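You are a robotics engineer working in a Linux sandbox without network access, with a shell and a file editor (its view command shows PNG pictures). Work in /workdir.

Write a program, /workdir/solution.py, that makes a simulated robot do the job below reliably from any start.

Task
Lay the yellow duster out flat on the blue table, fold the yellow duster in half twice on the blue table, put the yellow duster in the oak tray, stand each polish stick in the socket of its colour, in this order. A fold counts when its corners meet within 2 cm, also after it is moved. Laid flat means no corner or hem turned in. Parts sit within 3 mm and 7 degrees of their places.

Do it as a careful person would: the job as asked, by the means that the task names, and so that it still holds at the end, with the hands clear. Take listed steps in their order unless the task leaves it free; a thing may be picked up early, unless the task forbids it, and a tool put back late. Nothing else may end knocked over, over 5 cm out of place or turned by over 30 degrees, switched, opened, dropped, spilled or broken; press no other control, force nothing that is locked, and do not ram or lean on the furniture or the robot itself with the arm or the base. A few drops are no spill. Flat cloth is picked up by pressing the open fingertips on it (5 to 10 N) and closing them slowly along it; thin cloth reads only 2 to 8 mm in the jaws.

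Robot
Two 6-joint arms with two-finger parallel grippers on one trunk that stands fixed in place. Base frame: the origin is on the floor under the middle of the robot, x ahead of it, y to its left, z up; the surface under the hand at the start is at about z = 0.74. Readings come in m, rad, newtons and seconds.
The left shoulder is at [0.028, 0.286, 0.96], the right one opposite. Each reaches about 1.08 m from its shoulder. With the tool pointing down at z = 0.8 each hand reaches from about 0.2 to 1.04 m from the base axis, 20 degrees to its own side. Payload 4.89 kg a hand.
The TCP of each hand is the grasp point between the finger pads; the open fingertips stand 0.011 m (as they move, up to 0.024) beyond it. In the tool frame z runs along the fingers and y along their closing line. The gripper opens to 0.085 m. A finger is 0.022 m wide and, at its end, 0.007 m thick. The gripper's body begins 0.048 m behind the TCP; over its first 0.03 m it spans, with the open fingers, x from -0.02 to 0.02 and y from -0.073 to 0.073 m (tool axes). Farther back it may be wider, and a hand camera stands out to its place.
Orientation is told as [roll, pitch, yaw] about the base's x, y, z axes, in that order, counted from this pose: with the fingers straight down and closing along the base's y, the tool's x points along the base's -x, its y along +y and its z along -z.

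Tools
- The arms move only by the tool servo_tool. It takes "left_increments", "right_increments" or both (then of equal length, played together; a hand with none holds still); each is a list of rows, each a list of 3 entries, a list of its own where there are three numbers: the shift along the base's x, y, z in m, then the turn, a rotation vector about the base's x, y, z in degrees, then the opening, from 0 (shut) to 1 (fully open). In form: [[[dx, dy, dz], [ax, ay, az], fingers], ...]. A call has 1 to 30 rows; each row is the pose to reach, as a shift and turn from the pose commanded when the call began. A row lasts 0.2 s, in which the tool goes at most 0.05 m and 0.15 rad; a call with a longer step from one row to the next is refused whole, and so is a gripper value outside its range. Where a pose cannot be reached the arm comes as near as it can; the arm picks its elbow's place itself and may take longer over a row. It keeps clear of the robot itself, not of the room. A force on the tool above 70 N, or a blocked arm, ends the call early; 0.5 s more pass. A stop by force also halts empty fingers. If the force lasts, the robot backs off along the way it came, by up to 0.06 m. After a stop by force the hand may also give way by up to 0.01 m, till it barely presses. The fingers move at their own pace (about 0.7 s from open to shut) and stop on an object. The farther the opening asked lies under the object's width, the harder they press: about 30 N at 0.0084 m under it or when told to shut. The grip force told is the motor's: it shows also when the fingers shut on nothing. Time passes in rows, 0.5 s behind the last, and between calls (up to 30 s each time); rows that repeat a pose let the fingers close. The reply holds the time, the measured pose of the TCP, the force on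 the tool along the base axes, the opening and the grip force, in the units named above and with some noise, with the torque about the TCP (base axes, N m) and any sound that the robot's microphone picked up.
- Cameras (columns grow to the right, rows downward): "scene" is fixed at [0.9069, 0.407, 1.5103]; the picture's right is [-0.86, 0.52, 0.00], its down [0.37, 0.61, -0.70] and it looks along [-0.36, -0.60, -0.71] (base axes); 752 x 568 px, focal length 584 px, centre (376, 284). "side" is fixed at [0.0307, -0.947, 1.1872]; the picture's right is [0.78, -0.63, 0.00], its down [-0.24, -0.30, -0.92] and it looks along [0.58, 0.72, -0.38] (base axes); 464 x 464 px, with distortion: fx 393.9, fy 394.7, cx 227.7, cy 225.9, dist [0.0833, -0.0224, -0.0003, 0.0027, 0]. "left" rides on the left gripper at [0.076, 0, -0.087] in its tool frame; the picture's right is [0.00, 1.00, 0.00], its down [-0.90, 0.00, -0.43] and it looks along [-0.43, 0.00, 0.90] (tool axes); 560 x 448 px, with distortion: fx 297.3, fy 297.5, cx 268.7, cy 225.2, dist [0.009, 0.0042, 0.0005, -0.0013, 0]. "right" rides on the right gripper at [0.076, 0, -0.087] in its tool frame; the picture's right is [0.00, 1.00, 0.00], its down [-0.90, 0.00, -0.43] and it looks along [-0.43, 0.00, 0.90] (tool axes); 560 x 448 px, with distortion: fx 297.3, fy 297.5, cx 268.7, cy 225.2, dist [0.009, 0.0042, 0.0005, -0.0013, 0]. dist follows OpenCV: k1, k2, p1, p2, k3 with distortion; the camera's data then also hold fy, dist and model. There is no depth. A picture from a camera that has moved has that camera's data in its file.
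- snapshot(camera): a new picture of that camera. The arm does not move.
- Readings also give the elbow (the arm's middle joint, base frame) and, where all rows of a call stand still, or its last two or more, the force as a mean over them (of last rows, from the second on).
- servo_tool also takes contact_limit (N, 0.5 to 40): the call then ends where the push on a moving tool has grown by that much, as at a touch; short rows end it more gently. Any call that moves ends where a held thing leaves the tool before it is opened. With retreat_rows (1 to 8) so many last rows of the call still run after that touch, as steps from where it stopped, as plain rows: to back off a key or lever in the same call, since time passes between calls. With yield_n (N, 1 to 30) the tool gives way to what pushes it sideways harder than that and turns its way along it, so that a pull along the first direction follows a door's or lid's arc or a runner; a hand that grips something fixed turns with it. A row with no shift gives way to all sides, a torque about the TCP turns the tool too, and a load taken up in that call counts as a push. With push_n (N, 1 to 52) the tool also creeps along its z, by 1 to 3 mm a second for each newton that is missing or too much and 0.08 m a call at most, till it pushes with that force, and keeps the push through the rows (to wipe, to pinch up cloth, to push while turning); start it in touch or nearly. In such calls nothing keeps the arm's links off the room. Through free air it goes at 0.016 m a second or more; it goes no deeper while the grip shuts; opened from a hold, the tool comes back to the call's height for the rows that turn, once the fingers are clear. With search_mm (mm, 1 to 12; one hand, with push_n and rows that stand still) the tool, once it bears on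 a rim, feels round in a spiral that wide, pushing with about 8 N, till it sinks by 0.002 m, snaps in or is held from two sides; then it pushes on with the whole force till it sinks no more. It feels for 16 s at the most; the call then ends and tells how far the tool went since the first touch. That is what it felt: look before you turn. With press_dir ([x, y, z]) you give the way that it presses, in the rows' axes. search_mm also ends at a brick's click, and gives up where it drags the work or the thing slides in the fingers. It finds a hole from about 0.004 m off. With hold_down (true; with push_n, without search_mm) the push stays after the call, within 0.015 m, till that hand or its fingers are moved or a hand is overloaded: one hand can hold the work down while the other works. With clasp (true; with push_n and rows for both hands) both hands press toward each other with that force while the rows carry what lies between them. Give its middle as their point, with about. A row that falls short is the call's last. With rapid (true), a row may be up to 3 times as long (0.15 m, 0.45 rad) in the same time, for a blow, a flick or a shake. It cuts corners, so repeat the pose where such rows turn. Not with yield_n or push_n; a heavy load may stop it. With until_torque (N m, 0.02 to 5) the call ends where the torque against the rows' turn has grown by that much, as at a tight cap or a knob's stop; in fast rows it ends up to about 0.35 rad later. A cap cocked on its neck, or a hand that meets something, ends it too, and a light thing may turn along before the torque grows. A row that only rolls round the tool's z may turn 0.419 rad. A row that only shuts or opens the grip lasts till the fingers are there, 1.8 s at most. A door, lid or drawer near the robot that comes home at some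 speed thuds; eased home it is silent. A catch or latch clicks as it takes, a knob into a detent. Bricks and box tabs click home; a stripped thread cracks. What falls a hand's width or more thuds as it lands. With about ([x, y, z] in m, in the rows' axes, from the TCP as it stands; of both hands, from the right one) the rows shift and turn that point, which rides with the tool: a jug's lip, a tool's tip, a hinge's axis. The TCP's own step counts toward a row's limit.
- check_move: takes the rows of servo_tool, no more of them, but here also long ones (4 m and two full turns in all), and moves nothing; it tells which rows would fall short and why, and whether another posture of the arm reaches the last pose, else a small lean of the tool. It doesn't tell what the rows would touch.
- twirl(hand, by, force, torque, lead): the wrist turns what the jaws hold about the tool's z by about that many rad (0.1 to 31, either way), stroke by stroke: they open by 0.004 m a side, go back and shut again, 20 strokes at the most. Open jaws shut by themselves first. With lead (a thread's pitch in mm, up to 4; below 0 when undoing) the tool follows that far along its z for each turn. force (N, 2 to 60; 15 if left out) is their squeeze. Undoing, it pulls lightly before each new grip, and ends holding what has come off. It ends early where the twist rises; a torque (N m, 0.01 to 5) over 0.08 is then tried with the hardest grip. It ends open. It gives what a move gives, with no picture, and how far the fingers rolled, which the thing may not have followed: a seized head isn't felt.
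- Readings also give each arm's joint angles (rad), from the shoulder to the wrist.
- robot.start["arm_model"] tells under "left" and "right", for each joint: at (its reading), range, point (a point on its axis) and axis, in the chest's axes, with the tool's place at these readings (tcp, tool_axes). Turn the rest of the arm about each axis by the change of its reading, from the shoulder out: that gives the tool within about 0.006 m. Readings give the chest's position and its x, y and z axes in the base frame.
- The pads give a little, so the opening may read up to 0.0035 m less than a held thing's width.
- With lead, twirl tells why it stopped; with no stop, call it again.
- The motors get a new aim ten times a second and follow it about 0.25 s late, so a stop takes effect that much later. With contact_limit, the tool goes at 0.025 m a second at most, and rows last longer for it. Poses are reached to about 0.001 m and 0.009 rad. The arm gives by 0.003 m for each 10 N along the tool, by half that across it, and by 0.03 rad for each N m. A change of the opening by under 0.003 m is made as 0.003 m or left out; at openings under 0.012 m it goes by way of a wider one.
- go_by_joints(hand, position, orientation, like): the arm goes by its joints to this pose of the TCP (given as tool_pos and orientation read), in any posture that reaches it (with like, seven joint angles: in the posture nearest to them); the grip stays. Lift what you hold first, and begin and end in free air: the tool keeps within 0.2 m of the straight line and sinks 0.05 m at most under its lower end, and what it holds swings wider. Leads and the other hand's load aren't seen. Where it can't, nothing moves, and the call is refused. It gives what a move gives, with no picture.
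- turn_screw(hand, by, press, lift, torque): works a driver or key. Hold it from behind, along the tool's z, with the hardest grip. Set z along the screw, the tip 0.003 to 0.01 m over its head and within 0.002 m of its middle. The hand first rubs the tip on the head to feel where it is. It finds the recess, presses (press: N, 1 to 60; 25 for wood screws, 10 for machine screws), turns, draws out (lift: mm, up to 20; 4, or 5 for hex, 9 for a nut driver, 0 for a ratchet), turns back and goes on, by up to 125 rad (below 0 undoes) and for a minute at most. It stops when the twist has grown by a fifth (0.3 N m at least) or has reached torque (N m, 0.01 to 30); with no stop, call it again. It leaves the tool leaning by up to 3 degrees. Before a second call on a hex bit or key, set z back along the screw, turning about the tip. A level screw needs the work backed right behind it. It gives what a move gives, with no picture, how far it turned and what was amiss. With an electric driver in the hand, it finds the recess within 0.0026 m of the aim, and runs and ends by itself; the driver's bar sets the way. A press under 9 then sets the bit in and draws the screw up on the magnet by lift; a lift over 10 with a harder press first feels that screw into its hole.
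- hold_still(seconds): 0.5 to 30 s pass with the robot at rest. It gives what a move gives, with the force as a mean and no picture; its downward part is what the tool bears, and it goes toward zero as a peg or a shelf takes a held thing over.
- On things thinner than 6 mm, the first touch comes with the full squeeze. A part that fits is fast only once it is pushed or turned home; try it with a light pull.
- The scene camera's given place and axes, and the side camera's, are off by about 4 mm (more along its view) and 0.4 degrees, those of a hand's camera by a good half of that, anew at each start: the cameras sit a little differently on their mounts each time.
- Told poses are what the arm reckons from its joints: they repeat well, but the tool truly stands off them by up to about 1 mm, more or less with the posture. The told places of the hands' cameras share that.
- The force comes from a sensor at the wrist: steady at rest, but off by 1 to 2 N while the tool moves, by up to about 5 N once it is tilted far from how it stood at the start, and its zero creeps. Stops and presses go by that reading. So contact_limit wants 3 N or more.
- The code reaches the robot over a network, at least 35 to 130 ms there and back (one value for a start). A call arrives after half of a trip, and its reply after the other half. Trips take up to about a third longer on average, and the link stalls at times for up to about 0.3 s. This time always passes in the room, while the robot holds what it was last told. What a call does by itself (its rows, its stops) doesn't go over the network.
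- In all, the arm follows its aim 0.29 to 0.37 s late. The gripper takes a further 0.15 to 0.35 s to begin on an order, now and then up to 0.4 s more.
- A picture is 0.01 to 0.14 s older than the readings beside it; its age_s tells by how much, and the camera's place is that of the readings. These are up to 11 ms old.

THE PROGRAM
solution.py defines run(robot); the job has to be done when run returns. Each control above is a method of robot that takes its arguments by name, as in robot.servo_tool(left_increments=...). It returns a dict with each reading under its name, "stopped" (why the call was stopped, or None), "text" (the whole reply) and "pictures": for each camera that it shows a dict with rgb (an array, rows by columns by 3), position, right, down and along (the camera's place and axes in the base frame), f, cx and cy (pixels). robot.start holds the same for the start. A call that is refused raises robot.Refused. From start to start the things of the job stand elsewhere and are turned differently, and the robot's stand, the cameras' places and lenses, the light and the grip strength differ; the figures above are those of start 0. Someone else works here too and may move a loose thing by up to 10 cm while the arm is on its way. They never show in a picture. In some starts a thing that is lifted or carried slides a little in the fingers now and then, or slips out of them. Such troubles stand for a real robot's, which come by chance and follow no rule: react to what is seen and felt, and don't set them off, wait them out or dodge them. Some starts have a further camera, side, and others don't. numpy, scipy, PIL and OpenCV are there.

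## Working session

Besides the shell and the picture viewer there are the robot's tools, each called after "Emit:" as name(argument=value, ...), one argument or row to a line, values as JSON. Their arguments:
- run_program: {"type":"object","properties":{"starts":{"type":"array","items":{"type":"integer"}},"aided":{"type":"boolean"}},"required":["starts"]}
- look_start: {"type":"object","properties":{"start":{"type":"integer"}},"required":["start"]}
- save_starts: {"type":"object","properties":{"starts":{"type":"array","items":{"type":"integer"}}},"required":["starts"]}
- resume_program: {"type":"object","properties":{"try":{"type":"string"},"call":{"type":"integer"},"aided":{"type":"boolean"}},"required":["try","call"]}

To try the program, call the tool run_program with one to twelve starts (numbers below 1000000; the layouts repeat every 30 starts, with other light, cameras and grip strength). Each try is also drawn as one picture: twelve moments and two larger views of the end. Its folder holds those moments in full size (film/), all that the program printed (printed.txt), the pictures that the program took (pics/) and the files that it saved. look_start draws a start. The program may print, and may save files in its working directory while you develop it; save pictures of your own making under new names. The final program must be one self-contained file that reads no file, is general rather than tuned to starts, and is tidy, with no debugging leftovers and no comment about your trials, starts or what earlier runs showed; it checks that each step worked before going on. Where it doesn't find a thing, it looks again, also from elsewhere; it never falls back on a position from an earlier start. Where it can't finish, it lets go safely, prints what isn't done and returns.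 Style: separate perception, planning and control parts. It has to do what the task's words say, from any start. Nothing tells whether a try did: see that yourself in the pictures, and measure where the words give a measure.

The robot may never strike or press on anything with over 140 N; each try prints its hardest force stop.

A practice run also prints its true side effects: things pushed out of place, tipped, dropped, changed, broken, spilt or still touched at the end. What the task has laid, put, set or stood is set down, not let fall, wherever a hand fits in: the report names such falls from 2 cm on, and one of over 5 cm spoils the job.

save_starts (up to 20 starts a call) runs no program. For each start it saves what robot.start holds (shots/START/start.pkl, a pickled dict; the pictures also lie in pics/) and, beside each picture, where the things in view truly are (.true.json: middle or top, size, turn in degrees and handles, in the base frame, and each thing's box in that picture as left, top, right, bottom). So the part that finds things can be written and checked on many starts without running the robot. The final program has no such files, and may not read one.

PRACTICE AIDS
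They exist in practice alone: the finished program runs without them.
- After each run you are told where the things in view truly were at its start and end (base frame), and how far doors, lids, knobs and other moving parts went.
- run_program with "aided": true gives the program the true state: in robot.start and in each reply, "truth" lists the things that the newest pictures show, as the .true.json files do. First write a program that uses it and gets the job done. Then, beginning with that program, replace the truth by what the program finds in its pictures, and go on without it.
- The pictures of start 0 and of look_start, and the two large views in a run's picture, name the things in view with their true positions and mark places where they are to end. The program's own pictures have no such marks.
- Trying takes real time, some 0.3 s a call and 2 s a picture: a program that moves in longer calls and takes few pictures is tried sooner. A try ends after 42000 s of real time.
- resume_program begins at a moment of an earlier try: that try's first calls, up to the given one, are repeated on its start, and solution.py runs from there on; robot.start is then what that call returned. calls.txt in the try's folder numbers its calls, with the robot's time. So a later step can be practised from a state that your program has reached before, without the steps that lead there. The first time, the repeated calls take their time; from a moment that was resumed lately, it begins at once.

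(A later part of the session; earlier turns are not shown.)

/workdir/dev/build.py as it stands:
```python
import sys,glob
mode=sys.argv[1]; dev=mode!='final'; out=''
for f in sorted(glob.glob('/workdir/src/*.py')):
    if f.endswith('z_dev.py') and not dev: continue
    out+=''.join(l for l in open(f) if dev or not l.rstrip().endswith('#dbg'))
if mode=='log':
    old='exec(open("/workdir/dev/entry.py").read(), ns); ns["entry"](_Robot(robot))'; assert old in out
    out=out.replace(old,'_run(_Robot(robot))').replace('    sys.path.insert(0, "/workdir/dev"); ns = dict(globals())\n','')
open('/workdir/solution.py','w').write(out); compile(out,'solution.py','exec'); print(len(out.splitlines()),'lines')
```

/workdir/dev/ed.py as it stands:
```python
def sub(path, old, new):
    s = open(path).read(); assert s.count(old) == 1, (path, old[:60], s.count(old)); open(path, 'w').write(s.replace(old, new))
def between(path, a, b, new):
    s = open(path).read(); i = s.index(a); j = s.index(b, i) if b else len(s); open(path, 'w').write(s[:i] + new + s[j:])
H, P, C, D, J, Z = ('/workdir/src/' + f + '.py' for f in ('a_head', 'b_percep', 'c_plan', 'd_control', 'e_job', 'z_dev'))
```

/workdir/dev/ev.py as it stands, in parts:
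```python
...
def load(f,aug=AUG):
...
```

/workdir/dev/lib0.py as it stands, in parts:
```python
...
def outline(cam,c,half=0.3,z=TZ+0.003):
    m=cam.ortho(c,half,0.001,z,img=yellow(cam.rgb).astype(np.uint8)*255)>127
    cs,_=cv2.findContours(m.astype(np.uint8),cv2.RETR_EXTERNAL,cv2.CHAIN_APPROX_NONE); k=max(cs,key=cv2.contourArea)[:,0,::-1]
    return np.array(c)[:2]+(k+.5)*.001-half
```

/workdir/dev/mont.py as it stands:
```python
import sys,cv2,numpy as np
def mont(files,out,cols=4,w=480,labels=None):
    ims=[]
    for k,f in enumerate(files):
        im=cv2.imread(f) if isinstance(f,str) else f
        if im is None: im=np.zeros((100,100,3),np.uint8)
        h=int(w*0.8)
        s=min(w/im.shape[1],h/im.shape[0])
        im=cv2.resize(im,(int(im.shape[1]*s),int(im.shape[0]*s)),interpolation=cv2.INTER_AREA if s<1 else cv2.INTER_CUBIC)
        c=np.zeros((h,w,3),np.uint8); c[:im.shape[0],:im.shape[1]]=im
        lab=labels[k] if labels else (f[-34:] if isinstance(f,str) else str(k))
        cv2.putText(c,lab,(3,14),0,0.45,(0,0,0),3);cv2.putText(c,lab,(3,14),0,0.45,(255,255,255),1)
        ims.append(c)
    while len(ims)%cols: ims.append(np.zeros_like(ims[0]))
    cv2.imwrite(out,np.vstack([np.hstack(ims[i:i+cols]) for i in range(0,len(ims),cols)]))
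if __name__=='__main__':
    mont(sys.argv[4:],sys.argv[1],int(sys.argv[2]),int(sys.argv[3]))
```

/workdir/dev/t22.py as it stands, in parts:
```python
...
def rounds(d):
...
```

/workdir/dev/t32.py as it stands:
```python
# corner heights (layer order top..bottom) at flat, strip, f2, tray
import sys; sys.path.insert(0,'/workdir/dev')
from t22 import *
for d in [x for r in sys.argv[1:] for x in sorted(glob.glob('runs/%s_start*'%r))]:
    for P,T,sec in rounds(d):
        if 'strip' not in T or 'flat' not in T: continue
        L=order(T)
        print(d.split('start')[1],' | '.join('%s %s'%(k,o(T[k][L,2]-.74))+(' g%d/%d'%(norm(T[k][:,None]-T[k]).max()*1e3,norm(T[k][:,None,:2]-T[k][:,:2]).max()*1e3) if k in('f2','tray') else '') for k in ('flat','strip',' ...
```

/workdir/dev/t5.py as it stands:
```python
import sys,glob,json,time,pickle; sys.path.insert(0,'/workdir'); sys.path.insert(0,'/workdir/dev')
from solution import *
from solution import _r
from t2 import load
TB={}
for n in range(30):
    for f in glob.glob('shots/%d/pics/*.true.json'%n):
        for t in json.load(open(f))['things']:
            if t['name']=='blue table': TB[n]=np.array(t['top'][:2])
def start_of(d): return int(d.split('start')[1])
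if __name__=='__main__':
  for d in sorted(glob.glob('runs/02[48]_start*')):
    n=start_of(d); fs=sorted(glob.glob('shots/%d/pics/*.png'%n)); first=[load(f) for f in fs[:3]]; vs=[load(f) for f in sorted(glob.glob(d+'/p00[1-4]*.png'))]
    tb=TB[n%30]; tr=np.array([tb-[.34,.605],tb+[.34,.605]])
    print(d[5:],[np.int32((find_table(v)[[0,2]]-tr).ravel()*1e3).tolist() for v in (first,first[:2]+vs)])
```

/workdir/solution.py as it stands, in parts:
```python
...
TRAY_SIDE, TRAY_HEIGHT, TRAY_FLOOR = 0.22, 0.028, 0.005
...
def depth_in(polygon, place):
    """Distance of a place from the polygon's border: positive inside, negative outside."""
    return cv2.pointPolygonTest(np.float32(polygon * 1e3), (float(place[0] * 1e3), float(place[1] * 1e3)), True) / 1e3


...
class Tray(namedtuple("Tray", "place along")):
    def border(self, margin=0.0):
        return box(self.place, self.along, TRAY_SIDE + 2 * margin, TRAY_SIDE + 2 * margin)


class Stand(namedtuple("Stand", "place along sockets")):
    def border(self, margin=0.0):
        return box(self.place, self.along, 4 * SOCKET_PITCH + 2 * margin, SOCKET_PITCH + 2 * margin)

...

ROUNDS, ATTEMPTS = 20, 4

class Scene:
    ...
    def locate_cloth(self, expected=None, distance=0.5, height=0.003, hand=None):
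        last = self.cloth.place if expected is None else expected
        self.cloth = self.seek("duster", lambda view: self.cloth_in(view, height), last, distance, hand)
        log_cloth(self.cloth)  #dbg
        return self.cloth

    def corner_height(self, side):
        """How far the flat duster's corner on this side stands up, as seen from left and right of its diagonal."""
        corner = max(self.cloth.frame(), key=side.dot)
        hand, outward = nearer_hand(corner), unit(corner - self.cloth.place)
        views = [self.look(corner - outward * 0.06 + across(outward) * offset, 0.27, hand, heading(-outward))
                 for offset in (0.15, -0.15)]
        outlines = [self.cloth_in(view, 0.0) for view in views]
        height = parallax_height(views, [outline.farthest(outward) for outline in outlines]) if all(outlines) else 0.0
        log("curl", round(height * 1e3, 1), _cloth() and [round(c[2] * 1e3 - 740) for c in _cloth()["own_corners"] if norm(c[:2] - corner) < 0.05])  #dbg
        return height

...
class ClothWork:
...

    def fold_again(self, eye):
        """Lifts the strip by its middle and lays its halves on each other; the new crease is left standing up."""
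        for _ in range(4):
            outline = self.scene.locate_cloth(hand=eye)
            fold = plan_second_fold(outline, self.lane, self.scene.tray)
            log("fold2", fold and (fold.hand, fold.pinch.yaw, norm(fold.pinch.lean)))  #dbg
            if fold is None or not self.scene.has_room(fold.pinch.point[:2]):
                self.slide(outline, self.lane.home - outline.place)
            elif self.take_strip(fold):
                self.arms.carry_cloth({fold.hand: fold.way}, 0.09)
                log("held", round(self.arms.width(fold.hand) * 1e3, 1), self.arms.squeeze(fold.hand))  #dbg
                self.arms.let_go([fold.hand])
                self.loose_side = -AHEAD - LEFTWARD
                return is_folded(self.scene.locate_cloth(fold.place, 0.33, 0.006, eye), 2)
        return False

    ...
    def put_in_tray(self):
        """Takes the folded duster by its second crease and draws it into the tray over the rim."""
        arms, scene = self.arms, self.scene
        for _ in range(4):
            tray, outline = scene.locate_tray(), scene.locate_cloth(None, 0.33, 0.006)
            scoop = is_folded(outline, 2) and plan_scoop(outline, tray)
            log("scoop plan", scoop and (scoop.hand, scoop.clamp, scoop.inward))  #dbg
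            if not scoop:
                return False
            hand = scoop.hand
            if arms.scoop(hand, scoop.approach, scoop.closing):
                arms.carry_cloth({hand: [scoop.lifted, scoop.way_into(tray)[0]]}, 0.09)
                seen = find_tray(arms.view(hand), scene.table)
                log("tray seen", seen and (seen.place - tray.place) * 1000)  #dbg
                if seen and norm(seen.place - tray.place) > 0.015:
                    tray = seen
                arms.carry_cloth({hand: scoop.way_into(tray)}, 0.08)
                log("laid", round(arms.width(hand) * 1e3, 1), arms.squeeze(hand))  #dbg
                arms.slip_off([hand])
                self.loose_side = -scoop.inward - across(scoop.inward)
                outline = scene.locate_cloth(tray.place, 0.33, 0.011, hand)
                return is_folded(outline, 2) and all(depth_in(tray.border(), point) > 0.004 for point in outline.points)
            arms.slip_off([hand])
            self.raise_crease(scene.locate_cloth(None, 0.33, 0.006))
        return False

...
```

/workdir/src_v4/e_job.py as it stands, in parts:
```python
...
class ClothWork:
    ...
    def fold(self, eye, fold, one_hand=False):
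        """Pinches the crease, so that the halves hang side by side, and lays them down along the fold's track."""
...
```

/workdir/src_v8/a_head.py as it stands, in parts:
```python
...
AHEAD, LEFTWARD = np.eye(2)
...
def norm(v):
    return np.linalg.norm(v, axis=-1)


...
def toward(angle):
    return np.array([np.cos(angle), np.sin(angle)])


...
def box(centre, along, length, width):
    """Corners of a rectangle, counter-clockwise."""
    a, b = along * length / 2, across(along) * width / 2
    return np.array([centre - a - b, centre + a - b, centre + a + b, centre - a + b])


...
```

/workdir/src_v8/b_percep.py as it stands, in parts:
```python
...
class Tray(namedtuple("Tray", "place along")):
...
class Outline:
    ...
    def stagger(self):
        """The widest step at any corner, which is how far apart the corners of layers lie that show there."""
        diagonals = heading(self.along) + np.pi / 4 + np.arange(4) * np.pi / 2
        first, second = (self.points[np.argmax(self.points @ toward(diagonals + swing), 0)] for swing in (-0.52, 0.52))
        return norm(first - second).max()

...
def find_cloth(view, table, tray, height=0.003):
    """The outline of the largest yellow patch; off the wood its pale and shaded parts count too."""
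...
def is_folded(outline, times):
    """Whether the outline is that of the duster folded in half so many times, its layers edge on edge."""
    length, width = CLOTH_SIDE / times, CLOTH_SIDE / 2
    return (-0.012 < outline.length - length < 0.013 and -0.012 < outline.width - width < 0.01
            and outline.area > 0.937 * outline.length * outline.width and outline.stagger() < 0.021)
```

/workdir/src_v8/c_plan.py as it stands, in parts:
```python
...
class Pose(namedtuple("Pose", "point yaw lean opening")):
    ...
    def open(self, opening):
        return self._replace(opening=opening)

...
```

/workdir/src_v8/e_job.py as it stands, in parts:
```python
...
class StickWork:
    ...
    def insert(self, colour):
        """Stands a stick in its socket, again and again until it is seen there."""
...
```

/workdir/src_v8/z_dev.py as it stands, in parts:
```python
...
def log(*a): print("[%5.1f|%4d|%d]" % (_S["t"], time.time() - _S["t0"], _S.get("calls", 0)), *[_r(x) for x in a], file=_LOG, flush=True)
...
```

Emit:
run_program(
  starts=[227,240,241,242,243,244,246,247,248,250,263,265],
  aided=true,
)

```text
start 227: the program ran to its end; ended at 578 s after 269 calls; force stops 0; side effects: none; picture: runs/081_start227/film.png
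truly, at the start (base frame, m): yellow duster middle [0.526, 0.129, 0.756], its own corners [[0.556, 0.213, 0.742], [0.607, 0.066, 0.741], [0.456, 0.131, 0.75], [0.486, 0.214, 0.741]], 37% lying open; blue table top [0.698, -0.105, 0.74], turned -90.0 degrees; duster tray top [0.531, -0.332, 0.745], turned -90.0 degrees; red polish stick middle [0.715, 0.077, 0.77], turned -50.0 degrees; white polish stick middle [0.791, 0.108, 0.77], turned -143.0 degrees; green polish stick middle [0.747, 0.195, 0.77], turned -133.0 degrees; blue polish stick middle [0.693, 0.234, 0.77], turned -48.0 degrees; oak tray middle [0.531, -0.332, 0.754], turned -90.0 degrees; polish stick stand middle [0.688, -0.395, 0.754], turned -90.0 degrees
truly, at the end (base frame, m): yellow duster middle [0.535, -0.333, 0.751], its own corners [[0.468, -0.261, 0.751], [0.47, -0.258, 0.748], [0.471, -0.257, 0.747], [0.469, -0.263, 0.746]], 26% lying open; blue table top [0.698, -0.105, 0.74], turned -90.0 degrees; duster tray top [0.531, -0.332, 0.745], turned -90.0 degrees; red polish stick middle [0.687, -0.324, 0.778], turned -52.0 degrees; white polish stick middle [0.687, -0.371, 0.778], turned -146.0 degrees; green polish stick middle [0.688, -0.42, 0.778], turned -131.0 degrees; blue polish stick middle [0.687, -0.468, 0.778], turned -54.0 degrees; oak tray middle [0.531, -0.332, 0.754], turned -90.0 degrees
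Done: the duster is folded and in the tray, and the sticks stand in their sockets.

start 240: the program ran to its end; ended at 647 s after 303 calls; force stops 0; side effects: none; picture: runs/081_start240/film.png
truly, at the start (base frame, m): yellow duster middle [0.487, -0.053, 0.76], its own corners [[0.517, 0.044, 0.742], [0.574, -0.115, 0.741], [0.405, -0.068, 0.77], [0.454, 0.042, 0.741]], 35% lying open; blue table top [0.698, -0.255, 0.74], turned -90.0 degrees; duster tray top [0.517, -0.584, 0.745], turned -97.0 degrees; red polish stick middle [0.795, 0.106, 0.77], turned 141.0 degrees; white polish stick middle [0.885, -0.003, 0.77], turned 74.0 degrees; green polish stick middle [0.699, 0.087, 0.77], turned -125.0 degrees; blue polish stick middle [0.632, 0.179, 0.77], turned -30.0 degrees; polish stick stand middle [0.688, -0.545, 0.754], turned -90.0 degrees; oak tray middle [0.517, -0.584, 0.754], turned -97.0 degrees
truly, at the end (base frame, m): yellow duster middle [0.517, -0.587, 0.749], its own corners [[0.459, -0.509, 0.752], [0.464, -0.506, 0.749], [0.46, -0.507, 0.746], [0.454, -0.512, 0.746]], 27% lying open; blue table top [0.698, -0.255, 0.74], turned -90.0 degrees; duster tray top [0.517, -0.584, 0.745], turned -97.0 degrees; red polish stick middle [0.688, -0.473, 0.778], turned 165.0 degrees; white polish stick middle [0.688, -0.521, 0.778], turned 21.0 degrees; green polish stick middle [0.689, -0.568, 0.778], turned -124.0 degrees; blue polish stick middle [0.688, -0.617, 0.778], turned -32.0 degrees; oak tray middle [0.517, -0.584, 0.754], turned -97.0 degrees; polish stick stand middle [0.688, -0.545, 0.754], turned -90.0 degrees
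Done: the duster is folded and in the tray, and the sticks stand in their sockets.

start 241: the program ran to its end; ended at 565 s after 273 calls; force stops 0; side effects: none; picture: runs/081_start241/film.png
truly, at the start (base frame, m): yellow duster middle [0.486, 0.227, 0.758], its own corners [[0.535, 0.279, 0.741], [0.533, 0.14, 0.741], [0.447, 0.232, 0.782], [0.448, 0.306, 0.741]], 35% lying open; blue table top [0.648, -0.055, 0.74], turned -90.0 degrees; duster tray top [0.464, -0.326, 0.745], turned -95.0 degrees; red polish stick middle [0.619, 0.07, 0.77], turned -119.0 degrees; white polish stick middle [0.634, 0.364, 0.77], turned -109.0 degrees; green polish stick middle [0.709, 0.196, 0.77], turned -141.0 degrees; blue polish stick middle [0.727, 0.38, 0.77], turned 157.0 degrees; oak tray middle [0.464, -0.326, 0.754], turned -95.0 degrees; polish stick stand middle [0.638, -0.345, 0.754], turned -90.0 degrees
truly, at the end (base frame, m): yellow duster middle [0.459, -0.326, 0.749], its own corners [[0.395, -0.25, 0.747], [0.393, -0.252, 0.746], [0.387, -0.263, 0.746], [0.401, -0.253, 0.757]], 28% lying open; blue table top [0.648, -0.055, 0.74], turned -90.0 degrees; duster tray top [0.464, -0.326, 0.745], turned -95.0 degrees; red polish stick middle [0.639, -0.273, 0.778], turned -118.0 degrees; white polish stick middle [0.638, -0.322, 0.778], turned -108.0 degrees; green polish stick middle [0.638, -0.369, 0.778], turned -142.0 degrees; blue polish stick middle [0.639, -0.417, 0.778], turned 157.0 degrees; oak tray middle [0.464, -0.326, 0.754], turned -95.0 degrees; polish stick stand middle [0.638, -0.345, 0.754], turned -90.0 degrees
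Done: the duster is folded and in the tray, and the sticks stand in their sockets.

start 242: the program ran to its end; ended at 683 s after 296 calls; force stops 0; side effects: none; picture: runs/081_start242/film.png
truly, at the start (base frame, m): yellow duster middle [0.718, 0.658, 0.768], its own corners [[0.714, 0.7, 0.741], [0.79, 0.6, 0.741], [0.66, 0.626, 0.78], [0.701, 0.708, 0.741]], 22% lying open; blue table top [0.848, 0.345, 0.74], turned -90.0 degrees; duster tray top [0.645, 0.072, 0.745], turned -81.0 degrees; red polish stick middle [0.971, 0.662, 0.77], turned -11.0 degrees; white polish stick middle [0.807, 0.353, 0.77], turned 119.0 degrees; green polish stick middle [0.879, 0.485, 0.77], turned -137.0 degrees; blue polish stick middle [0.76, 0.722, 0.77], turned 41.0 degrees; oak tray middle [0.645, 0.072, 0.754], turned -81.0 degrees; polish stick stand middle [0.838, 0.055, 0.754], turned -90.0 degrees
truly, at the end (base frame, m): yellow duster middle [0.643, 0.069, 0.749], its own corners [[0.566, 0.13, 0.748], [0.567, 0.13, 0.749], [0.564, 0.128, 0.75], [0.567, 0.124, 0.746]], 27% lying open; blue table top [0.848, 0.345, 0.74], turned -90.0 degrees; duster tray top [0.645, 0.072, 0.745], turned -81.0 degrees; red polish stick middle [0.838, 0.127, 0.778], turned -11.0 degrees; white polish stick middle [0.839, 0.079, 0.778], turned 120.0 degrees; green polish stick middle [0.838, 0.031, 0.778], turned -144.0 degrees; blue polish stick middle [0.838, -0.016, 0.778], turned 41.0 degrees
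Done: the duster is folded and in the tray, and the sticks stand in their sockets.

start 243: the program ran to its end; ended at 671 s after 300 calls; force stops 0; side effects: none; picture: runs/081_start243/film.png
truly, at the start (base frame, m): yellow duster middle [0.432, 0.181, 0.759], its own corners [[0.487, 0.233, 0.741], [0.461, 0.085, 0.741], [0.419, 0.15, 0.766], [0.421, 0.258, 0.751]], 30% lying open; blue table top [0.648, -0.055, 0.74], turned -90.0 degrees; duster tray top [0.452, -0.393, 0.745], turned -81.0 degrees; red polish stick middle [0.74, 0.219, 0.77], turned -138.0 degrees; white polish stick middle [0.717, 0.046, 0.77], turned 5.0 degrees; green polish stick middle [0.536, 0.004, 0.77], turned 135.0 degrees; blue polish stick middle [0.681, 0.404, 0.77], turned 15.0 degrees; polish stick stand middle [0.638, -0.345, 0.754], turned -90.0 degrees; oak tray middle [0.452, -0.393, 0.754], turned -81.0 degrees
truly, at the end (base frame, m): yellow duster middle [0.45, -0.395, 0.749], its own corners [[0.367, -0.344, 0.746], [0.371, -0.339, 0.755], [0.371, -0.334, 0.75], [0.372, -0.334, 0.747]], 27% lying open; blue table top [0.648, -0.055, 0.74], turned -90.0 degrees; duster tray top [0.452, -0.393, 0.745], turned -81.0 degrees; red polish stick middle [0.638, -0.274, 0.778], turned -142.0 degrees; white polish stick middle [0.638, -0.322, 0.778], turned 6.0 degrees; green polish stick middle [0.638, -0.37, 0.778], turned 142.0 degrees; blue polish stick middle [0.638, -0.418, 0.778], turned 13.0 degrees; oak tray middle [0.452, -0.393, 0.754], turned -81.0 degrees; polish stick stand middle [0.638, -0.346, 0.754], turned -90.0 degrees
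Done: the duster is folded and in the tray, and the sticks stand in their sockets.

start 244: the program ran to its end; ended at 597 s after 268 calls; force stops 0; side effects: none; picture: runs/081_start244/film.png
truly, at the start (base frame, m): yellow duster middle [0.487, 0.126, 0.759], its own corners [[0.518, 0.198, 0.741], [0.55, 0.06, 0.741], [0.439, 0.122, 0.789], [0.442, 0.207, 0.741]], 31% lying open; blue table top [0.698, -0.155, 0.74], turned -90.0 degrees; duster tray top [0.5, -0.491, 0.745], turned -81.0 degrees; red polish stick middle [0.719, -0.041, 0.77], turned -43.0 degrees; white polish stick middle [0.745, 0.277, 0.77], turned -23.0 degrees; green polish stick middle [0.696, 0.098, 0.77], turned -79.0 degrees; blue polish stick middle [0.638, 0.259, 0.77], turned 176.0 degrees; polish stick stand middle [0.688, -0.445, 0.754], turned -90.0 degrees; oak tray middle [0.5, -0.491, 0.754], turned -81.0 degrees
truly, at the end (base frame, m): yellow duster middle [0.496, -0.492, 0.749], its own corners [[0.412, -0.445, 0.746], [0.414, -0.439, 0.751], [0.418, -0.434, 0.75], [0.419, -0.432, 0.749]], 27% lying open; blue table top [0.698, -0.155, 0.74], turned -90.0 degrees; duster tray top [0.5, -0.491, 0.745], turned -81.0 degrees; red polish stick middle [0.687, -0.376, 0.778], turned -43.0 degrees; white polish stick middle [0.686, -0.424, 0.778], turned -24.0 degrees; green polish stick middle [0.685, -0.473, 0.778], turned -77.0 degrees; blue polish stick middle [0.685, -0.521, 0.778], turned 176.0 degrees; oak tray middle [0.5, -0.491, 0.754], turned -81.0 degrees; polish stick stand middle [0.686, -0.448, 0.754], turned -91.0 degrees
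Done: the duster is folded and in the tray, and the sticks stand in their sockets.

start 246: the program ran to its end; ended at 721 s after 306 calls; force stops 0; side effects: none; picture: runs/081_start246/film.png
truly, at the start (base frame, m): yellow duster middle [0.568, 0.043, 0.756], its own corners [[0.621, 0.098, 0.741], [0.632, -0.036, 0.741], [0.514, 0.046, 0.778], [0.523, 0.112, 0.741]], 36% lying open; blue table top [0.748, -0.255, 0.74], turned -90.0 degrees; duster tray top [0.546, -0.589, 0.745], turned -83.0 degrees; red polish stick middle [0.815, 0.075, 0.77], turned 67.0 degrees; white polish stick middle [0.733, -0.11, 0.77], turned 145.0 degrees; green polish stick middle [0.815, 0.161, 0.77], turned -101.0 degrees; blue polish stick middle [0.854, -0.148, 0.77], turned -138.0 degrees; polish stick stand middle [0.738, -0.545, 0.754], turned -90.0 degrees; oak tray middle [0.546, -0.589, 0.754], turned -83.0 degrees
truly, at the end (base frame, m): yellow duster middle [0.545, -0.593, 0.749], its own corners [[0.472, -0.528, 0.748], [0.473, -0.531, 0.75], [0.466, -0.536, 0.746], [0.47, -0.528, 0.746]], 27% lying open; blue table top [0.748, -0.255, 0.74], turned -90.0 degrees; duster tray top [0.546, -0.589, 0.745], turned -83.0 degrees; red polish stick middle [0.737, -0.475, 0.778], turned 67.0 degrees; white polish stick middle [0.735, -0.523, 0.778], turned 144.0 degrees; green polish stick middle [0.734, -0.571, 0.778], turned -100.0 degrees; blue polish stick middle [0.733, -0.619, 0.778], turned -140.0 degrees; oak tray middle [0.546, -0.589, 0.754], turned -83.0 degrees
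Done: the duster is folded and in the tray, and the sticks stand in their sockets.

start 247: the program ran to its end; ended at 930 s after 390 calls; force stops 0; side effects: none; picture: runs/081_start247/film.png
truly, at the start (base frame, m): yellow duster middle [0.457, -0.038, 0.758], its own corners [[0.504, 0.024, 0.741], [0.554, -0.11, 0.741], [0.399, -0.036, 0.769], [0.425, 0.025, 0.741]], 37% lying open; blue table top [0.698, -0.255, 0.74], turned -90.0 degrees; duster tray top [0.494, -0.584, 0.745], turned -91.0 degrees; red polish stick middle [0.799, 0.127, 0.77], turned -10.0 degrees; white polish stick middle [0.709, 0.073, 0.77], turned 19.0 degrees; green polish stick middle [0.603, -0.162, 0.77], turned -111.0 degrees; blue polish stick middle [0.788, -0.123, 0.77], turned -132.0 degrees; polish stick stand middle [0.688, -0.545, 0.754], turned -90.0 degrees; oak tray middle [0.494, -0.584, 0.754], turned -91.0 degrees
truly, at the end (base frame, m): yellow duster middle [0.489, -0.583, 0.749], its own corners [[0.42, -0.513, 0.747], [0.423, -0.512, 0.746], [0.417, -0.522, 0.746], [0.418, -0.519, 0.755]], 26% lying open; blue table top [0.698, -0.255, 0.74], turned -90.0 degrees; duster tray top [0.494, -0.584, 0.745], turned -91.0 degrees; red polish stick middle [0.685, -0.464, 0.778], turned -11.0 degrees; white polish stick middle [0.684, -0.512, 0.778], turned 17.0 degrees; green polish stick middle [0.684, -0.561, 0.778], turned -105.0 degrees; blue polish stick middle [0.683, -0.609, 0.778], turned -133.0 degrees; oak tray middle [0.494, -0.584, 0.754], turned -91.0 degrees; polish stick stand middle [0.684, -0.536, 0.754], turned -91.0 degrees
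Done: the duster is folded and in the tray, and the sticks stand in their sockets.

start 248: the program ran to its end; ended at 1021 s after 421 calls; force stops 0; side effects: none; picture: runs/081_start248/film.png
truly, at the start (base frame, m): yellow duster middle [0.553, 0.042, 0.758], its own corners [[0.574, 0.115, 0.741], [0.627, -0.013, 0.741], [0.491, 0.038, 0.755], [0.489, 0.105, 0.741]], 33% lying open; blue table top [0.698, -0.205, 0.74], turned -90.0 degrees; duster tray top [0.5, -0.458, 0.745], turned -93.0 degrees; red polish stick middle [0.786, 0.289, 0.77], turned -77.0 degrees; white polish stick middle [0.661, 0.022, 0.77], turned -160.0 degrees; green polish stick middle [0.81, 0.171, 0.77], turned -92.0 degrees; blue polish stick middle [0.704, 0.213, 0.77], turned 83.0 degrees; polish stick stand middle [0.688, -0.495, 0.754], turned -90.0 degrees; oak tray middle [0.5, -0.458, 0.754], turned -93.0 degrees
truly, at the end (base frame, m): yellow duster middle [0.499, -0.46, 0.749], its own corners [[0.437, -0.385, 0.747], [0.438, -0.383, 0.748], [0.434, -0.388, 0.754], [0.434, -0.389, 0.746]], 27% lying open; blue table top [0.698, -0.205, 0.74], turned -90.0 degrees; duster tray top [0.5, -0.458, 0.745], turned -93.0 degrees; red polish stick middle [0.673, -0.419, 0.778], turned -77.0 degrees; white polish stick middle [0.675, -0.467, 0.778], turned -159.0 degrees; green polish stick middle [0.677, -0.515, 0.778], turned -93.0 degrees; blue polish stick middle [0.681, -0.563, 0.778], turned 82.0 degrees; oak tray middle [0.5, -0.458, 0.754], turned -93.0 degrees; polish stick stand middle [0.677, -0.491, 0.754], turned -87.0 degrees
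truly, parts that move: door lever turns from 0 (shut) to 40 (open) degrees: -0 at the start, -0 to -0 on the way, -0 at the end
Done: the duster is folded and in the tray, and the sticks stand in their sockets.

start 250: the program ran to its end; ended at 1015 s after 435 calls; force stops 0; side effects: none; picture: runs/081_start250/film.png
truly, at the start (base frame, m): yellow duster middle [0.633, 0.203, 0.764], its own corners [[0.65, 0.272, 0.741], [0.691, 0.135, 0.741], [0.575, 0.206, 0.778], [0.588, 0.288, 0.744]], 26% lying open; blue table top [0.848, -0.055, 0.74], turned -90.0 degrees; duster tray top [0.653, -0.296, 0.745], turned -81.0 degrees; red polish stick middle [0.805, 0.351, 0.77], turned -160.0 degrees; white polish stick middle [1.008, 0.147, 0.77], turned 67.0 degrees; green polish stick middle [0.831, 0.082, 0.77], turned 168.0 degrees; blue polish stick middle [0.842, 0.143, 0.77], turned -59.0 degrees; oak tray middle [0.653, -0.296, 0.754], turned -81.0 degrees; polish stick stand middle [0.838, -0.345, 0.754], turned -90.0 degrees
truly, at the end (base frame, m): yellow duster middle [0.656, -0.3, 0.75], its own corners [[0.605, -0.351, 0.746], [0.603, -0.38, 0.766], [0.6, -0.381, 0.764], [0.597, -0.376, 0.763]], 27% lying open; blue table top [0.848, -0.055, 0.74], turned -90.0 degrees; duster tray top [0.653, -0.296, 0.745], turned -81.0 degrees; red polish stick middle [0.834, -0.274, 0.778], turned -168.0 degrees; white polish stick middle [0.836, -0.322, 0.778], turned 63.0 degrees; green polish stick middle [0.837, -0.37, 0.778], turned 169.0 degrees; blue polish stick middle [0.838, -0.418, 0.778], turned -54.0 degrees
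Done: the duster is folded and in the tray, and the sticks stand in their sockets.

start 263: the program ran to its end; ended at 681 s after 315 calls; force stops 0; side effects: none; picture: runs/081_start263/film.png
truly, at the start (base frame, m): yellow duster middle [0.528, 0.192, 0.756], its own corners [[0.578, 0.254, 0.741], [0.6, 0.12, 0.741], [0.479, 0.199, 0.77], [0.498, 0.257, 0.741]], 36% lying open; blue table top [0.748, -0.105, 0.74], turned -90.0 degrees; duster tray top [0.537, -0.317, 0.745], turned -90.0 degrees; red polish stick middle [0.844, 0.163, 0.77], turned -162.0 degrees; white polish stick middle [0.751, 0.166, 0.77], turned -9.0 degrees; green polish stick middle [0.832, 0.1, 0.77], turned 41.0 degrees; blue polish stick middle [0.665, 0.337, 0.77], turned -72.0 degrees; oak tray middle [0.537, -0.317, 0.754], turned -90.0 degrees; polish stick stand middle [0.738, -0.395, 0.754], turned -90.0 degrees
truly, at the end (base frame, m): yellow duster middle [0.534, -0.321, 0.749], its own corners [[0.466, -0.251, 0.751], [0.471, -0.247, 0.749], [0.467, -0.248, 0.748], [0.466, -0.253, 0.746]], 27% lying open; blue table top [0.748, -0.105, 0.74], turned -90.0 degrees; duster tray top [0.537, -0.317, 0.745], turned -90.0 degrees; red polish stick middle [0.735, -0.321, 0.778], turned -167.0 degrees; white polish stick middle [0.736, -0.369, 0.778], turned -10.0 degrees; green polish stick middle [0.737, -0.418, 0.778], turned 35.0 degrees; blue polish stick middle [0.737, -0.466, 0.778], turned -71.0 degrees; oak tray middle [0.537, -0.317, 0.754], turned -90.0 degrees
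Done: the duster is folded and in the tray, and the sticks stand in their sockets.

start 265: the program ran to its end; ended at 611 s after 281 calls; force stops 0; side effects: none; picture: runs/081_start265/film.png
truly, at the start (base frame, m): yellow duster middle [0.507, 0.191, 0.759], its own corners [[0.554, 0.25, 0.741], [0.558, 0.11, 0.741], [0.468, 0.203, 0.781], [0.478, 0.275, 0.741]], 33% lying open; blue table top [0.748, -0.105, 0.74], turned -90.0 degrees; duster tray top [0.526, -0.379, 0.745], turned -90.0 degrees; red polish stick middle [0.78, 0.041, 0.77], turned -174.0 degrees; white polish stick middle [0.852, 0.103, 0.77], turned 71.0 degrees; green polish stick middle [0.715, 0.294, 0.77], turned -104.0 degrees; blue polish stick middle [0.771, 0.143, 0.77], turned -19.0 degrees; oak tray middle [0.526, -0.379, 0.754], turned -90.0 degrees; polish stick stand middle [0.738, -0.395, 0.754], turned -90.0 degrees
truly, at the end (base frame, m): yellow duster middle [0.52, -0.383, 0.749], its own corners [[0.454, -0.309, 0.746], [0.452, -0.317, 0.746], [0.452, -0.314, 0.751], [0.453, -0.309, 0.748]], 27% lying open; blue table top [0.748, -0.105, 0.74], turned -90.0 degrees; duster tray top [0.526, -0.379, 0.745], turned -90.0 degrees; red polish stick middle [0.736, -0.323, 0.778], turned -173.0 degrees; white polish stick middle [0.736, -0.371, 0.778], turned 74.0 degrees; green polish stick middle [0.735, -0.42, 0.778], turned -103.0 degrees; blue polish stick middle [0.736, -0.468, 0.778], turned -18.0 degrees; oak tray middle [0.526, -0.379, 0.754], turned -90.0 degrees
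Done: the duster is folded and in the tray, and the sticks stand in their sockets.
```

```bash
cd /workdir && cp -r src src_v8 && python3 dev/seq.py 081; python3 dev/t32.py 081; grep -h "] curl" runs/081_start*/log.txt | sed 's/.*curl//' | tr '\n' ';'
```

```text
227: 37 B23 64 t 60 B26 89 s 100 i 100 FLAT@273 100 B w2.9/5.1 l2.5 r2.5 g10 w6.1 C4.4(22) C4.0(21) g9 S4.0(21) L3.2(22) g6 TRAY ok@417 !srch DONE@574
240: 35 !slip 35 B35 56 t 62 B26 93 s 100 i 100 FLAT@329 100 B w2.3/2.9 g4 w7.5 C4.8(21) C4.4(21) g10 S4.0(22) L3.6(21) g12 TRAY ok@463 !slip DONE@643
241: 35 B23 68 t 68 B27 90 s 100 i 100 t 100 FLAT@257 100 B w2.3/2.3 g9 w5.5 C4.1(34) g16 S3.5(35) L2.9(34) g20 TRAY ok@388 DONE@561
242: 22 23 one 34 B28 65 t 64 t 65 B26 86 s 100 i 100 FLAT@352 100 B w2.3/2.3 g8 w4.2 C3.4(39) g12 S4.2(39) L3.4(39) g6 TRAY ok@483 DONE@678
243: 30 32 B26 44 t 47 B18 69 B27 68 t 65 B26 90 s 99 i 99 FLAT@361 99 B w2.4/2.4 g6 w3.9 C3.9(37) g13 S3.6(37) L3.3(38) g11 TRAY ok@486 !srch DONE@667
244: 31 B32 61 t 62 B22 84 s 98 i 99 FLAT@277 99 B w5.6/2.4 l2.4 g17 w5.3 C3.8(43) C3.8(42) g14 S3.8(43) L3.2(43) g15 TRAY ok@412 !srch DONE@593
246: 36 B33 48 t 51 B15 50 t 51 B18 64 t 67 B27 92 s 100 i 100 FLAT@433 100 B w2.4/5.2 r2.4 g2 w4.8 C4.0(27) g15 S4.0(27) L3.6(27) g10 TRAY ok@567 !srch DONE@717
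247: 37 t 40 B14 59 t 62 B20 90 s 98 i 98 FLAT@270 98 B w2.8/2.4 l2.4 g13 w2.4 C2.0(25) g17 w6.8 C3.2(28) C3.6(7) g30 AGAIN@417 28 one 54 B34 55 t 55 B26 88 s 100 i 100 FLAT@630 100 B w3.6/2.4 l2.4 g4 w8.8 C4.4(28) g12 S3.6(28) L3.2(28) g12 TRAY ok@764 !srch DONE@926
248: 33 t 37 B20 53 t 55 B24 85 s 100 i 100 FLAT@271 100 B w2.4/5.6 r2.4 g4 w6.4 C2.0(23) g10 w7.1 C3.2(22) g23 AGAIN@404 28 one 46 t 42 B21 74 t 69 B23 72 B26 91 s 99 i 99 FLAT@665 99 B w2.4/2.4 g6 w6.9 C4.8(22) g14 S4.3(23) L4.1(22) g8 TRAY ok@796 !srch DONE@1017
250: 26 B32 52 t 55 B24 92 s 100 i 100 FLAT@275 100 B w2.5/5.1 r2.5 g8 w6.5 C4.0(35) C3.6(35) g20 AGAIN@385 28 one 44 B21 92 s 95 i 95 t 95 B26 90 s 99 i 99 FLAT@657 99 B w2.5/2.5 g5 w5.1 C4.0(36) C4.0(35) g10 S3.2(36) L2.9(35) g35 TRAY ok@791 !srch DONE@1011
263: 36 t 39 B13 56 t 59 B26 75 t 77 B27 94 s 100 i 100 FLAT@334 100 B w2.5/2.8 g16 w6.5 C4.3(26) g13 S4.3(26) L3.7(26) g8 TRAY ok@464 !srch DONE@678
265: 33 B 34 B14 51 t 53 B24 90 s 100 i 100 FLAT@275 100 B w2.5/2.5 g4 w6.1 C3.6(36) g15 S4.0(37) L3.6(36) g8 TRAY ok@409 DONE@607
227 flat   1   1   3   9 | strip   3   1   1  11 | f2   6   4   2   1 g9/8 | tray  11   8   7   6 g6/6
240 flat   3   1   1   2 | strip   4   1   1   3 | f2   7   4   2   1 g10/8 | tray  12   9   6   6 g12/11
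241 flat   3   8   1   1 | strip  10   1   1   3 | f2  12   2   1   1 g16/14 | tray  17   7   6   6 g20/17
242 flat   1   2   1   1 | strip   2   1   1   1 | f2   6   4   2   1 g12/11 | tray  10   9   8   6 g6/6
243 flat   4   1  17   1 | strip   7   1   1   2 | f2  10   4   3   1 g13/12 | tray  15  10   7   6 g11/11
244 flat   1   1   1  15 | strip   3   1   2  19 | f2   5   4   2   1 g14/14 | tray  11  10   9   6 g15/14
246 flat   1   1   4   1 | strip   3   1   1   2 | f2   5   4   2   1 g15/15 | tray  10   8   6   6 g10/9
247 flat   6   4   1   1 | strip  10   1   1   2 | f2  10   1   1   1 g30/29
247 flat   4   3   4   1 | strip   5   1   1   3 | f2   9   3   1   1 g12/12 | tray  15   7   6   6 g12/11
248 flat   1   7   7   1 | strip   3   1   1   3 | f2   5   2   1   1 g23/23
248 flat   5   9   1   1 | strip   7   1   1   3 | f2  12   4   2   1 g14/9 | tray  14   8   7   6 g8/7
250 flat   2   1   1   8 | strip   4   1   1   9 | f2   6   3   2   1 g20/20
250 flat   1   4  10   1 | strip   3   1   1   6 | f2   6   4   2   1 g10/10 | tray  26  24  23   6 g35/30
263 flat   1   1   2  14 | strip   3   1   1  16 | f2   6   4   3   1 g13/12 | tray  11   9   8   6 g8/7
265 flat   1  11   1   1 | strip   3   1   1   3 | f2   7   2   2   1 g15/14 | tray  11   8   6   6 g8/8
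 3.5 [1]; 5.2 [3]; 9.3 [10]; 4.0 [3]; 0.9 [1]; 5.3 [4]; 1.9 [1]; 4.0 [1]; 5.6 [6]; 3.4 [4]; 3.9 [1]; 6.1 [5]; -3.2 [2]; -4.2 [1]; 4.7 [1]; 3.8 [1];
```

```bash
cd /workdir && grep -B14 "TRAY ok" runs/081_start250/log.txt | cut -c1-190; grep -B2 "TRAY ok" runs/081_start241/log.txt | cut -c1-190; cat dev/t27.py
```

```text
[728.1|1419|292] clamp 4.0 36.2
[735.2|1434|296] clamp 4.0 35.3
[748.0|1481|298] held 4.4 35.7
[753.0|1494|302] CLOTH pic49 cover 0.25 rect 151 x 148 fill 0.96 whole 1 sides [144, 145, 141, 142] diag [202, 204] blunt [2, 4, 1, 2] ang [90, 86, 92, 92]
[753.0|1494|302]    true open 0.27 top 17 gaps [9, 10, 9, 3, 4, 3] z [1, 6, 4, 2]
[759.8|1500|306] CLOTH pic51 cover 0.25 rect 152 x 149 fill 0.95 whole 1 sides [144, 149, 143, 144] diag [203, 207] blunt [1, 4, 1, 1] ang [91, 88, 91, 90]
[759.8|1500|306]    true open 0.27 top 17 gaps [9, 10, 9, 3, 4, 3] z [1, 6, 4, 2]
[759.8|1500|306] scoop plan ['right', [-0.4, -1.571], [1.0, 0.0]]
[767.5|1506|309] under [-0.3, -0.6, -0.7]
[769.4|1513|310] scoop 3.2 36.3
[777.1|1557|313] tray seen None
[785.3|1599|315] laid 2.9 35.6
[791.0|1611|320] CLOTH pic53 cover 0.25 rect 152 x 148 fill 0.96 whole 1 sides [138, 144, 144, 147] diag [204, 202] blunt [1, 2, 3, 4] ang [91, 89, 90, 91]
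[791.0|1611|320]    true open 0.27 top 27 gaps [35, 35, 31, 3, 7, 5] z [6, 26, 24, 23]
[791.0|1611|320] TRAY ok
[388.6| 866|172] CLOTH pic34 cover 0.25 rect 153 x 152 fill 0.94 whole 1 sides [144, 147, 136, 144] diag [198, 205] blunt [2, 5, 2, 2] ang [105, 87, 97, 85]
[388.6| 866|172]    true open 0.28 top 22 gaps [3, 15, 12, 12, 13, 20] z [7, 6, 6, 17]
[388.6| 866|172] TRAY ok
# top views of RUN:START:PIC with the true corners
import sys; sys.path.insert(0,'/workdir/dev')
from t5 import *
from mont import mont
ims=[];lab=[]; half=float(sys.argv[1])
for spec in sys.argv[2:]:
    r,s,k=spec.split(':'); f=glob.glob('runs/%s_start%s*/p%03d*.png'%(r,s,int(k)))[0]; v=load(f); t=[t for t in json.load(open(f[:-4]+'.json'))['truth'] if t['name']=='yellow duster'][0]
    g=Grid(t['centre'][:2],half,half/200); im=cv2.imread(f); im=np.uint8(np.dstack([v.on_grid(im[...,c],g,.005) for c in range(3)]))
    l=cv2.cvtColor(im,cv2.COLOR_BGR2LAB); l[...,0]=cv2.createCLAHE(2,(3,3)).apply(l[...,0]); im=cv2.cvtColor(l,cv2.COLOR_LAB2BGR)
    for c in t['own_corners']:
        u=tuple(int(x) for x in ((np.array(c[:2])-g.start)/g.step)[::-1]); cv2.circle(im,u,2,(0,0,255),-1); cv2.putText(im,'%d'%round((c[2]-.74)*1e3),(u[0]+3,u[1]),0,.35,(0,0,0),1)
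    ims.append(im); lab.append(spec)
mont(ims,'v/a.jpg',4,360,lab)
```

```bash
cd /workdir && python3 dev/t27.py 0.12 081:250:51 081:250:53 081:241:32 081:241:34
```

```text
(no output)
```

View /workdir/v/a.jpg

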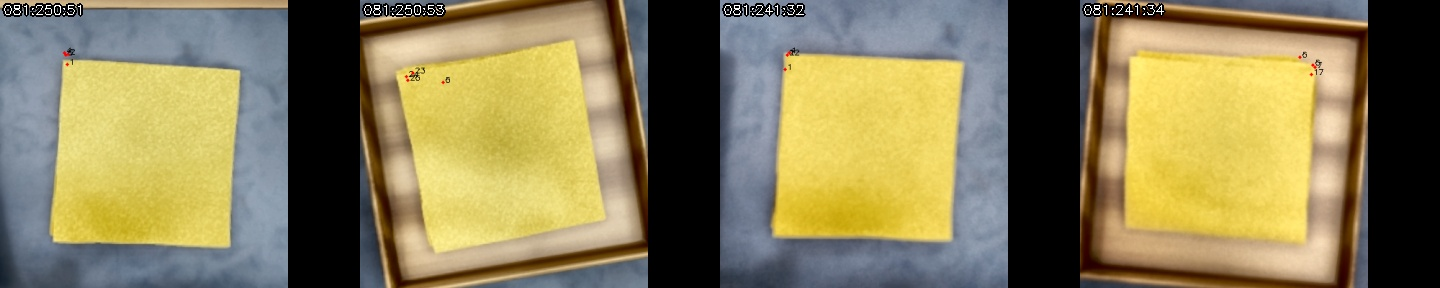

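```bash
cd /workdir && python3 dev/build.py dev >/dev/null; cat > dev/t37.py <<'E'
# stagger vs true gap for f2 / tray
import sys; sys.path.insert(0,'/workdir/dev')
from t22 import *
R=[]
for d in [x for r in sys.argv[1:] for x in sorted(glob.glob('runs/%s_start*'%r))]:
    table=box(TB[start_of(d)%30]+[.006,0],AHEAD,.668,1.21)
    for P,T,sec in rounds(d):
        for k in ('f2','tray'):
            if k in P:
                f=glob.glob(d+'/p%03d*.png'%P[k])[0]; tr=[t for g in glob.glob('shots/%d/pics/*.true.json'%(start_of(d)%30)) for t in json.load(open(g))['things'] if t['name']=='duster tray'][0]
                ol=find_cloth(load(f),table,Tray(np.array(tr['top'][:2]),toward(np.radians(tr['yaw']))),.006 if k=='f2' else .011); B=T[k]
                R.append((round(norm(B[:,None]-B).max()*1e3),round(ol.stagger()*1e3),k[0]+('' if is_folded(ol,2) else '!')))
print(' '.join('%d/%d%s'%r for r in sorted(R)))
E
python3 dev/t37.py 068 074 081
```

```text
6/6t 6/10t 7/10t 8/8f 8/8t 8/8t 8/9t 8/10t 9/10f 9/10t 9/11t 9/12f 9/16t 10/6f 10/6f 10/11f 10/13t 10/15t 11/9t 11/9t 11/10f 11/10f 11/10t 11/12t 11/13f 11/14t 11/14t 11/15f 11/15t 11/16t 12/6t 12/7f 12/8f 12/10t 12/12t 12/13t 12/15f 12/15t 13/8f 13/9f 13/11f 13/12t 13/13f 14/10f 14/13f 14/13f 14/13t 14/14t 15/8f 15/9f 15/11f! 15/15f 15/17f 15/17f 15/17t 15/17t 16/9f 16/10f 16/12f 16/13f 16/17f 16/17t 16/18f 16/21t! 17/10f 18/29f! 19/6f 20/13f 20/17f 20/21f! 20/21t! 20/23f! 21/20f 21/23f! 22/14t 22/27t! 23/27f! 30/13f! 30/34f! 35/10t 46/53f!
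```

```bash
cd /workdir && python3 - <<'E'
import re,glob
R=[]
for d in sorted(glob.glob('runs/068_*')+glob.glob('runs/074_*')+glob.glob('runs/081_*')):
    for l in open(d+'/log.txt'):
        if m:=re.search(r'CLOTH pic(\d+) cover ([\d.]+)',l): pic,cov=m[1],m[2]
        if m:=re.search(r'true open ([\d.]+) top (\d+) gaps (\[.*\]) z',l): g=sorted(eval(m[3])); last=(g[4],g[0],m[1],m[2],cov,d[5:8]+':'+d.split('start')[1]+':'+pic)
        if 'FLAT' in l: R.append(last)
print(len(R)); print(*sorted(R)[:6],sep='\n'); print(*sorted(R,key=lambda r:r[1])[:4],sep='\n'); print(sorted(int(r[3]) for r in R)[-12:])
E
```

```text
45
(396, 266, '0.99', '19', '1.01', '074:228:23')
(400, 284, '1.00', '18', '0.99', '074:232:29')
(404, 286, '0.99', '15', '0.96', '081:244:25')
(405, 285, '0.98', '10', '0.99', '081:247:23')
(406, 289, '0.99', '10', '1.00', '068:182:110')
(407, 284, '0.99', '12', '0.98', '068:192:63')
(396, 266, '0.99', '19', '1.01', '074:228:23')
(407, 284, '0.99', '12', '0.98', '068:192:63')
(400, 284, '1.00', '18', '0.99', '074:232:29')
(410, 285, '1.00', '8', '1.00', '068:180:30')
[11, 12, 12, 12, 13, 13, 14, 14, 15, 17, 18, 19]
```

```bash
cd /workdir && python3 dev/t27.py 0.2 074:228:23 081:244:25 081:247:23 074:232:29
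```

```text
(no output)
```

View /workdir/v/a.jpg

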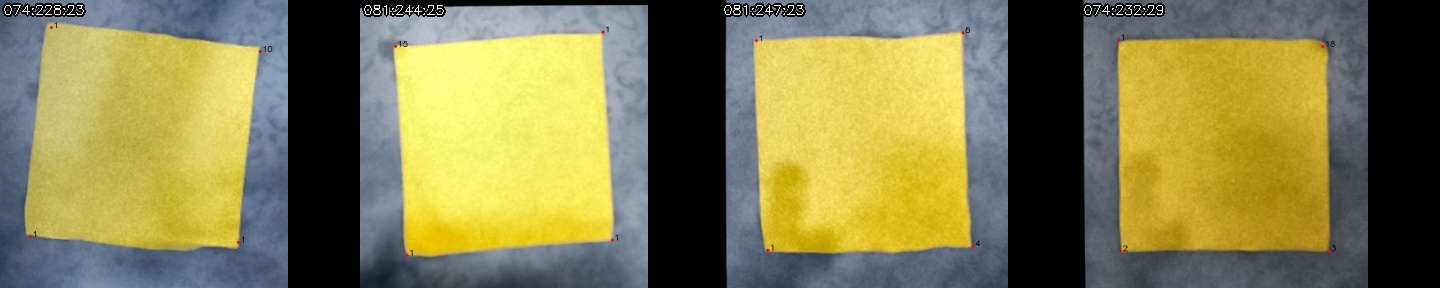

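```bash
cd /workdir && python3 - <<'E'
import sys; sys.path.insert(0,'dev')
from ed import *
sub(J,"""How far the flat duster's corner on this side stands up, as seen""","""How far the duster's corner on this side stands over the table, as seen""")
sub(J,'''    def fold_again(self, eye):''','''    def lies_folded(self, outline, floor=0.0):
        """Whether the duster is folded twice with its corners together; one that is rolled under props the others up."""
        return is_folded(outline, 2) and self.scene.corner_height(self.loose_side) < floor + 0.016

    def fold_again(self, eye):''')
sub(J,"return is_folded(self.scene.locate_cloth(fold.place, 0.33, 0.006, eye), 2)","return self.lies_folded(self.scene.locate_cloth(fold.place, 0.33, 0.006, eye))")
sub(J,'''                return is_folded(outline, 2) and all(depth_in(tray.border(), point) > 0.004 for point in outline.points)
''','''                inside = all(depth_in(tray.border(), point) > 0.004 for point in outline.points)
                return inside and self.lies_folded(outline, TRAY_FLOOR)
''')
sub(J,"ROUNDS, ATTEMPTS = 20, 4","ROUNDS, ATTEMPTS = 20, 5")
E
python3 dev/build.py final; awk 'length>120{print FILENAME": "FNR": "length}' solution.py | wc -l; awk 'length>120{print FNR": "$0}' solution.py | cut -c1-175; python3 - <<'E'
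import ast,re
s=open('/workdir/solution.py').read(); t=ast.parse(s); names=set()
for n in ast.walk(t):
    if isinstance(n,(ast.FunctionDef,ast.ClassDef)): names.add(n.name)
    if isinstance(n,ast.Name) and isinstance(n.ctx,ast.Store): names.add(n.id)
    if isinstance(n,ast.Attribute) and isinstance(n.ctx,ast.Store): names.add(n.attr)
    if isinstance(n,ast.arg): names.add(n.arg)
print([n for n in names if len(re.findall(r'\b%s\b'%n,s))<2])
E
python3 -m pyflakes solution.py 2>&1 | head
```

```text
1994 lines
23
438:                 near = [[s for s in found[colour] if norm(s.place - place) < 0.008] for colour, place in zip(order, expected)]
454:     for patch, middle in colour_patches(view, colour, table, ~view.silhouette(socket_ring(stand.sockets[colour], 0.004))):
849:         pads = [line * reach + across(line) * edge for reach in (0, PINCH_OPENING + FINGER_THICKNESS) for edge in (-0.009, 0.009)]
947:     tips = sorted(outline.tips, key=lambda tip: 2 * is_near(tip.place, missed, 0.05) - tip.merit - 6 * tip.place @ loose_side)
1023:         way = [reaching(hand, Pose(above(corner + outward * run, 0.005), yaw, NO_LEAN, 0.014)) for run in (-0.055, 0.012)]
1033: FIRST_TRAIL, SECOND_TRAIL = 0.5, 0.25               # layers that bend together slide on each other; trailing bends them less
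1048:     return {hand: Hold(outline.edge_point(middle, line * SIDE[hand]) - line * SIDE[hand] * 0.016, across(line), np.zeros(2))
1060:         axes = turn(flat(across(ahead)), trail) @ turn(flat(-ahead), self.roll) @ turn(UP, facing + self.yaw) @ TOOL_DOWN
1065:         return [self.pose(start + (end - start) * share, height, facing * (1 - share)) for share in (0, 1 / 3, 2 / 3, 1)]
1333:         ways = {**{hand: [over[hand], goals[hand]] for hand in goals}, **{hand: [pose] * 2 for hand, pose in idle.items()}}
1377:         self.move({hand: [held.at(held.point, RIDGE_HEIGHT).open(0.016), pose.at(pose.point, RIDGE_HEIGHT), pose]}, 0.06)
1381:         """Slides the lower finger along the table and shuts the upper one onto it; the jaws lag a row behind the arm."""
1386:         if self.play({hand: [pose.open(later.opening) for pose, later in zip(closing, closing[1:])] + closing[-1:] * 2}):
1461:         first = {camera: View(picture, fingers=camera in HANDS) for camera, picture in arms.robot.start["pictures"].items()}
1559:         """How far the duster's corner on this side stands over the table, as seen from left and right of its diagonal."""
1633:         """Stands a stick on a place that is_good accepts, by way of the other hand if need be; returns it as last seen."""
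1697:                                lambda place: 5 * max(0, 0.03 - reach_to_spare(hand, stick_pose(place, 0, 0).moved(rise=0.09))),
1811:         A nearly flat one is then drawn back, which pulls out the ridge left by the fingers, and has its corners stroked.
1827:         """Turns the duster on the table so that what faces this heading will face the lane's; None if the arms cannot."""
1883:             if self.scene.corner_height(TOP_CORNER) < 0.008 or not self.turn(self.scene.cloth, self.lane.facing + np.pi / 2):
1906:         """Pinches up a ridge at the strip's side and works along it to the middle, where a pinch would take one layer."""
1908:         if not self.take({hand: Hold(pinch.point[:2], pinch.closing, np.zeros(2))}, {hand: pinch}, DEEP_PUSH, firmly=False):
1917:         """Whether the duster is folded twice with its corners together; one that is rolled under props the others up."""
[]
python3.13: No module named pyflakes
```

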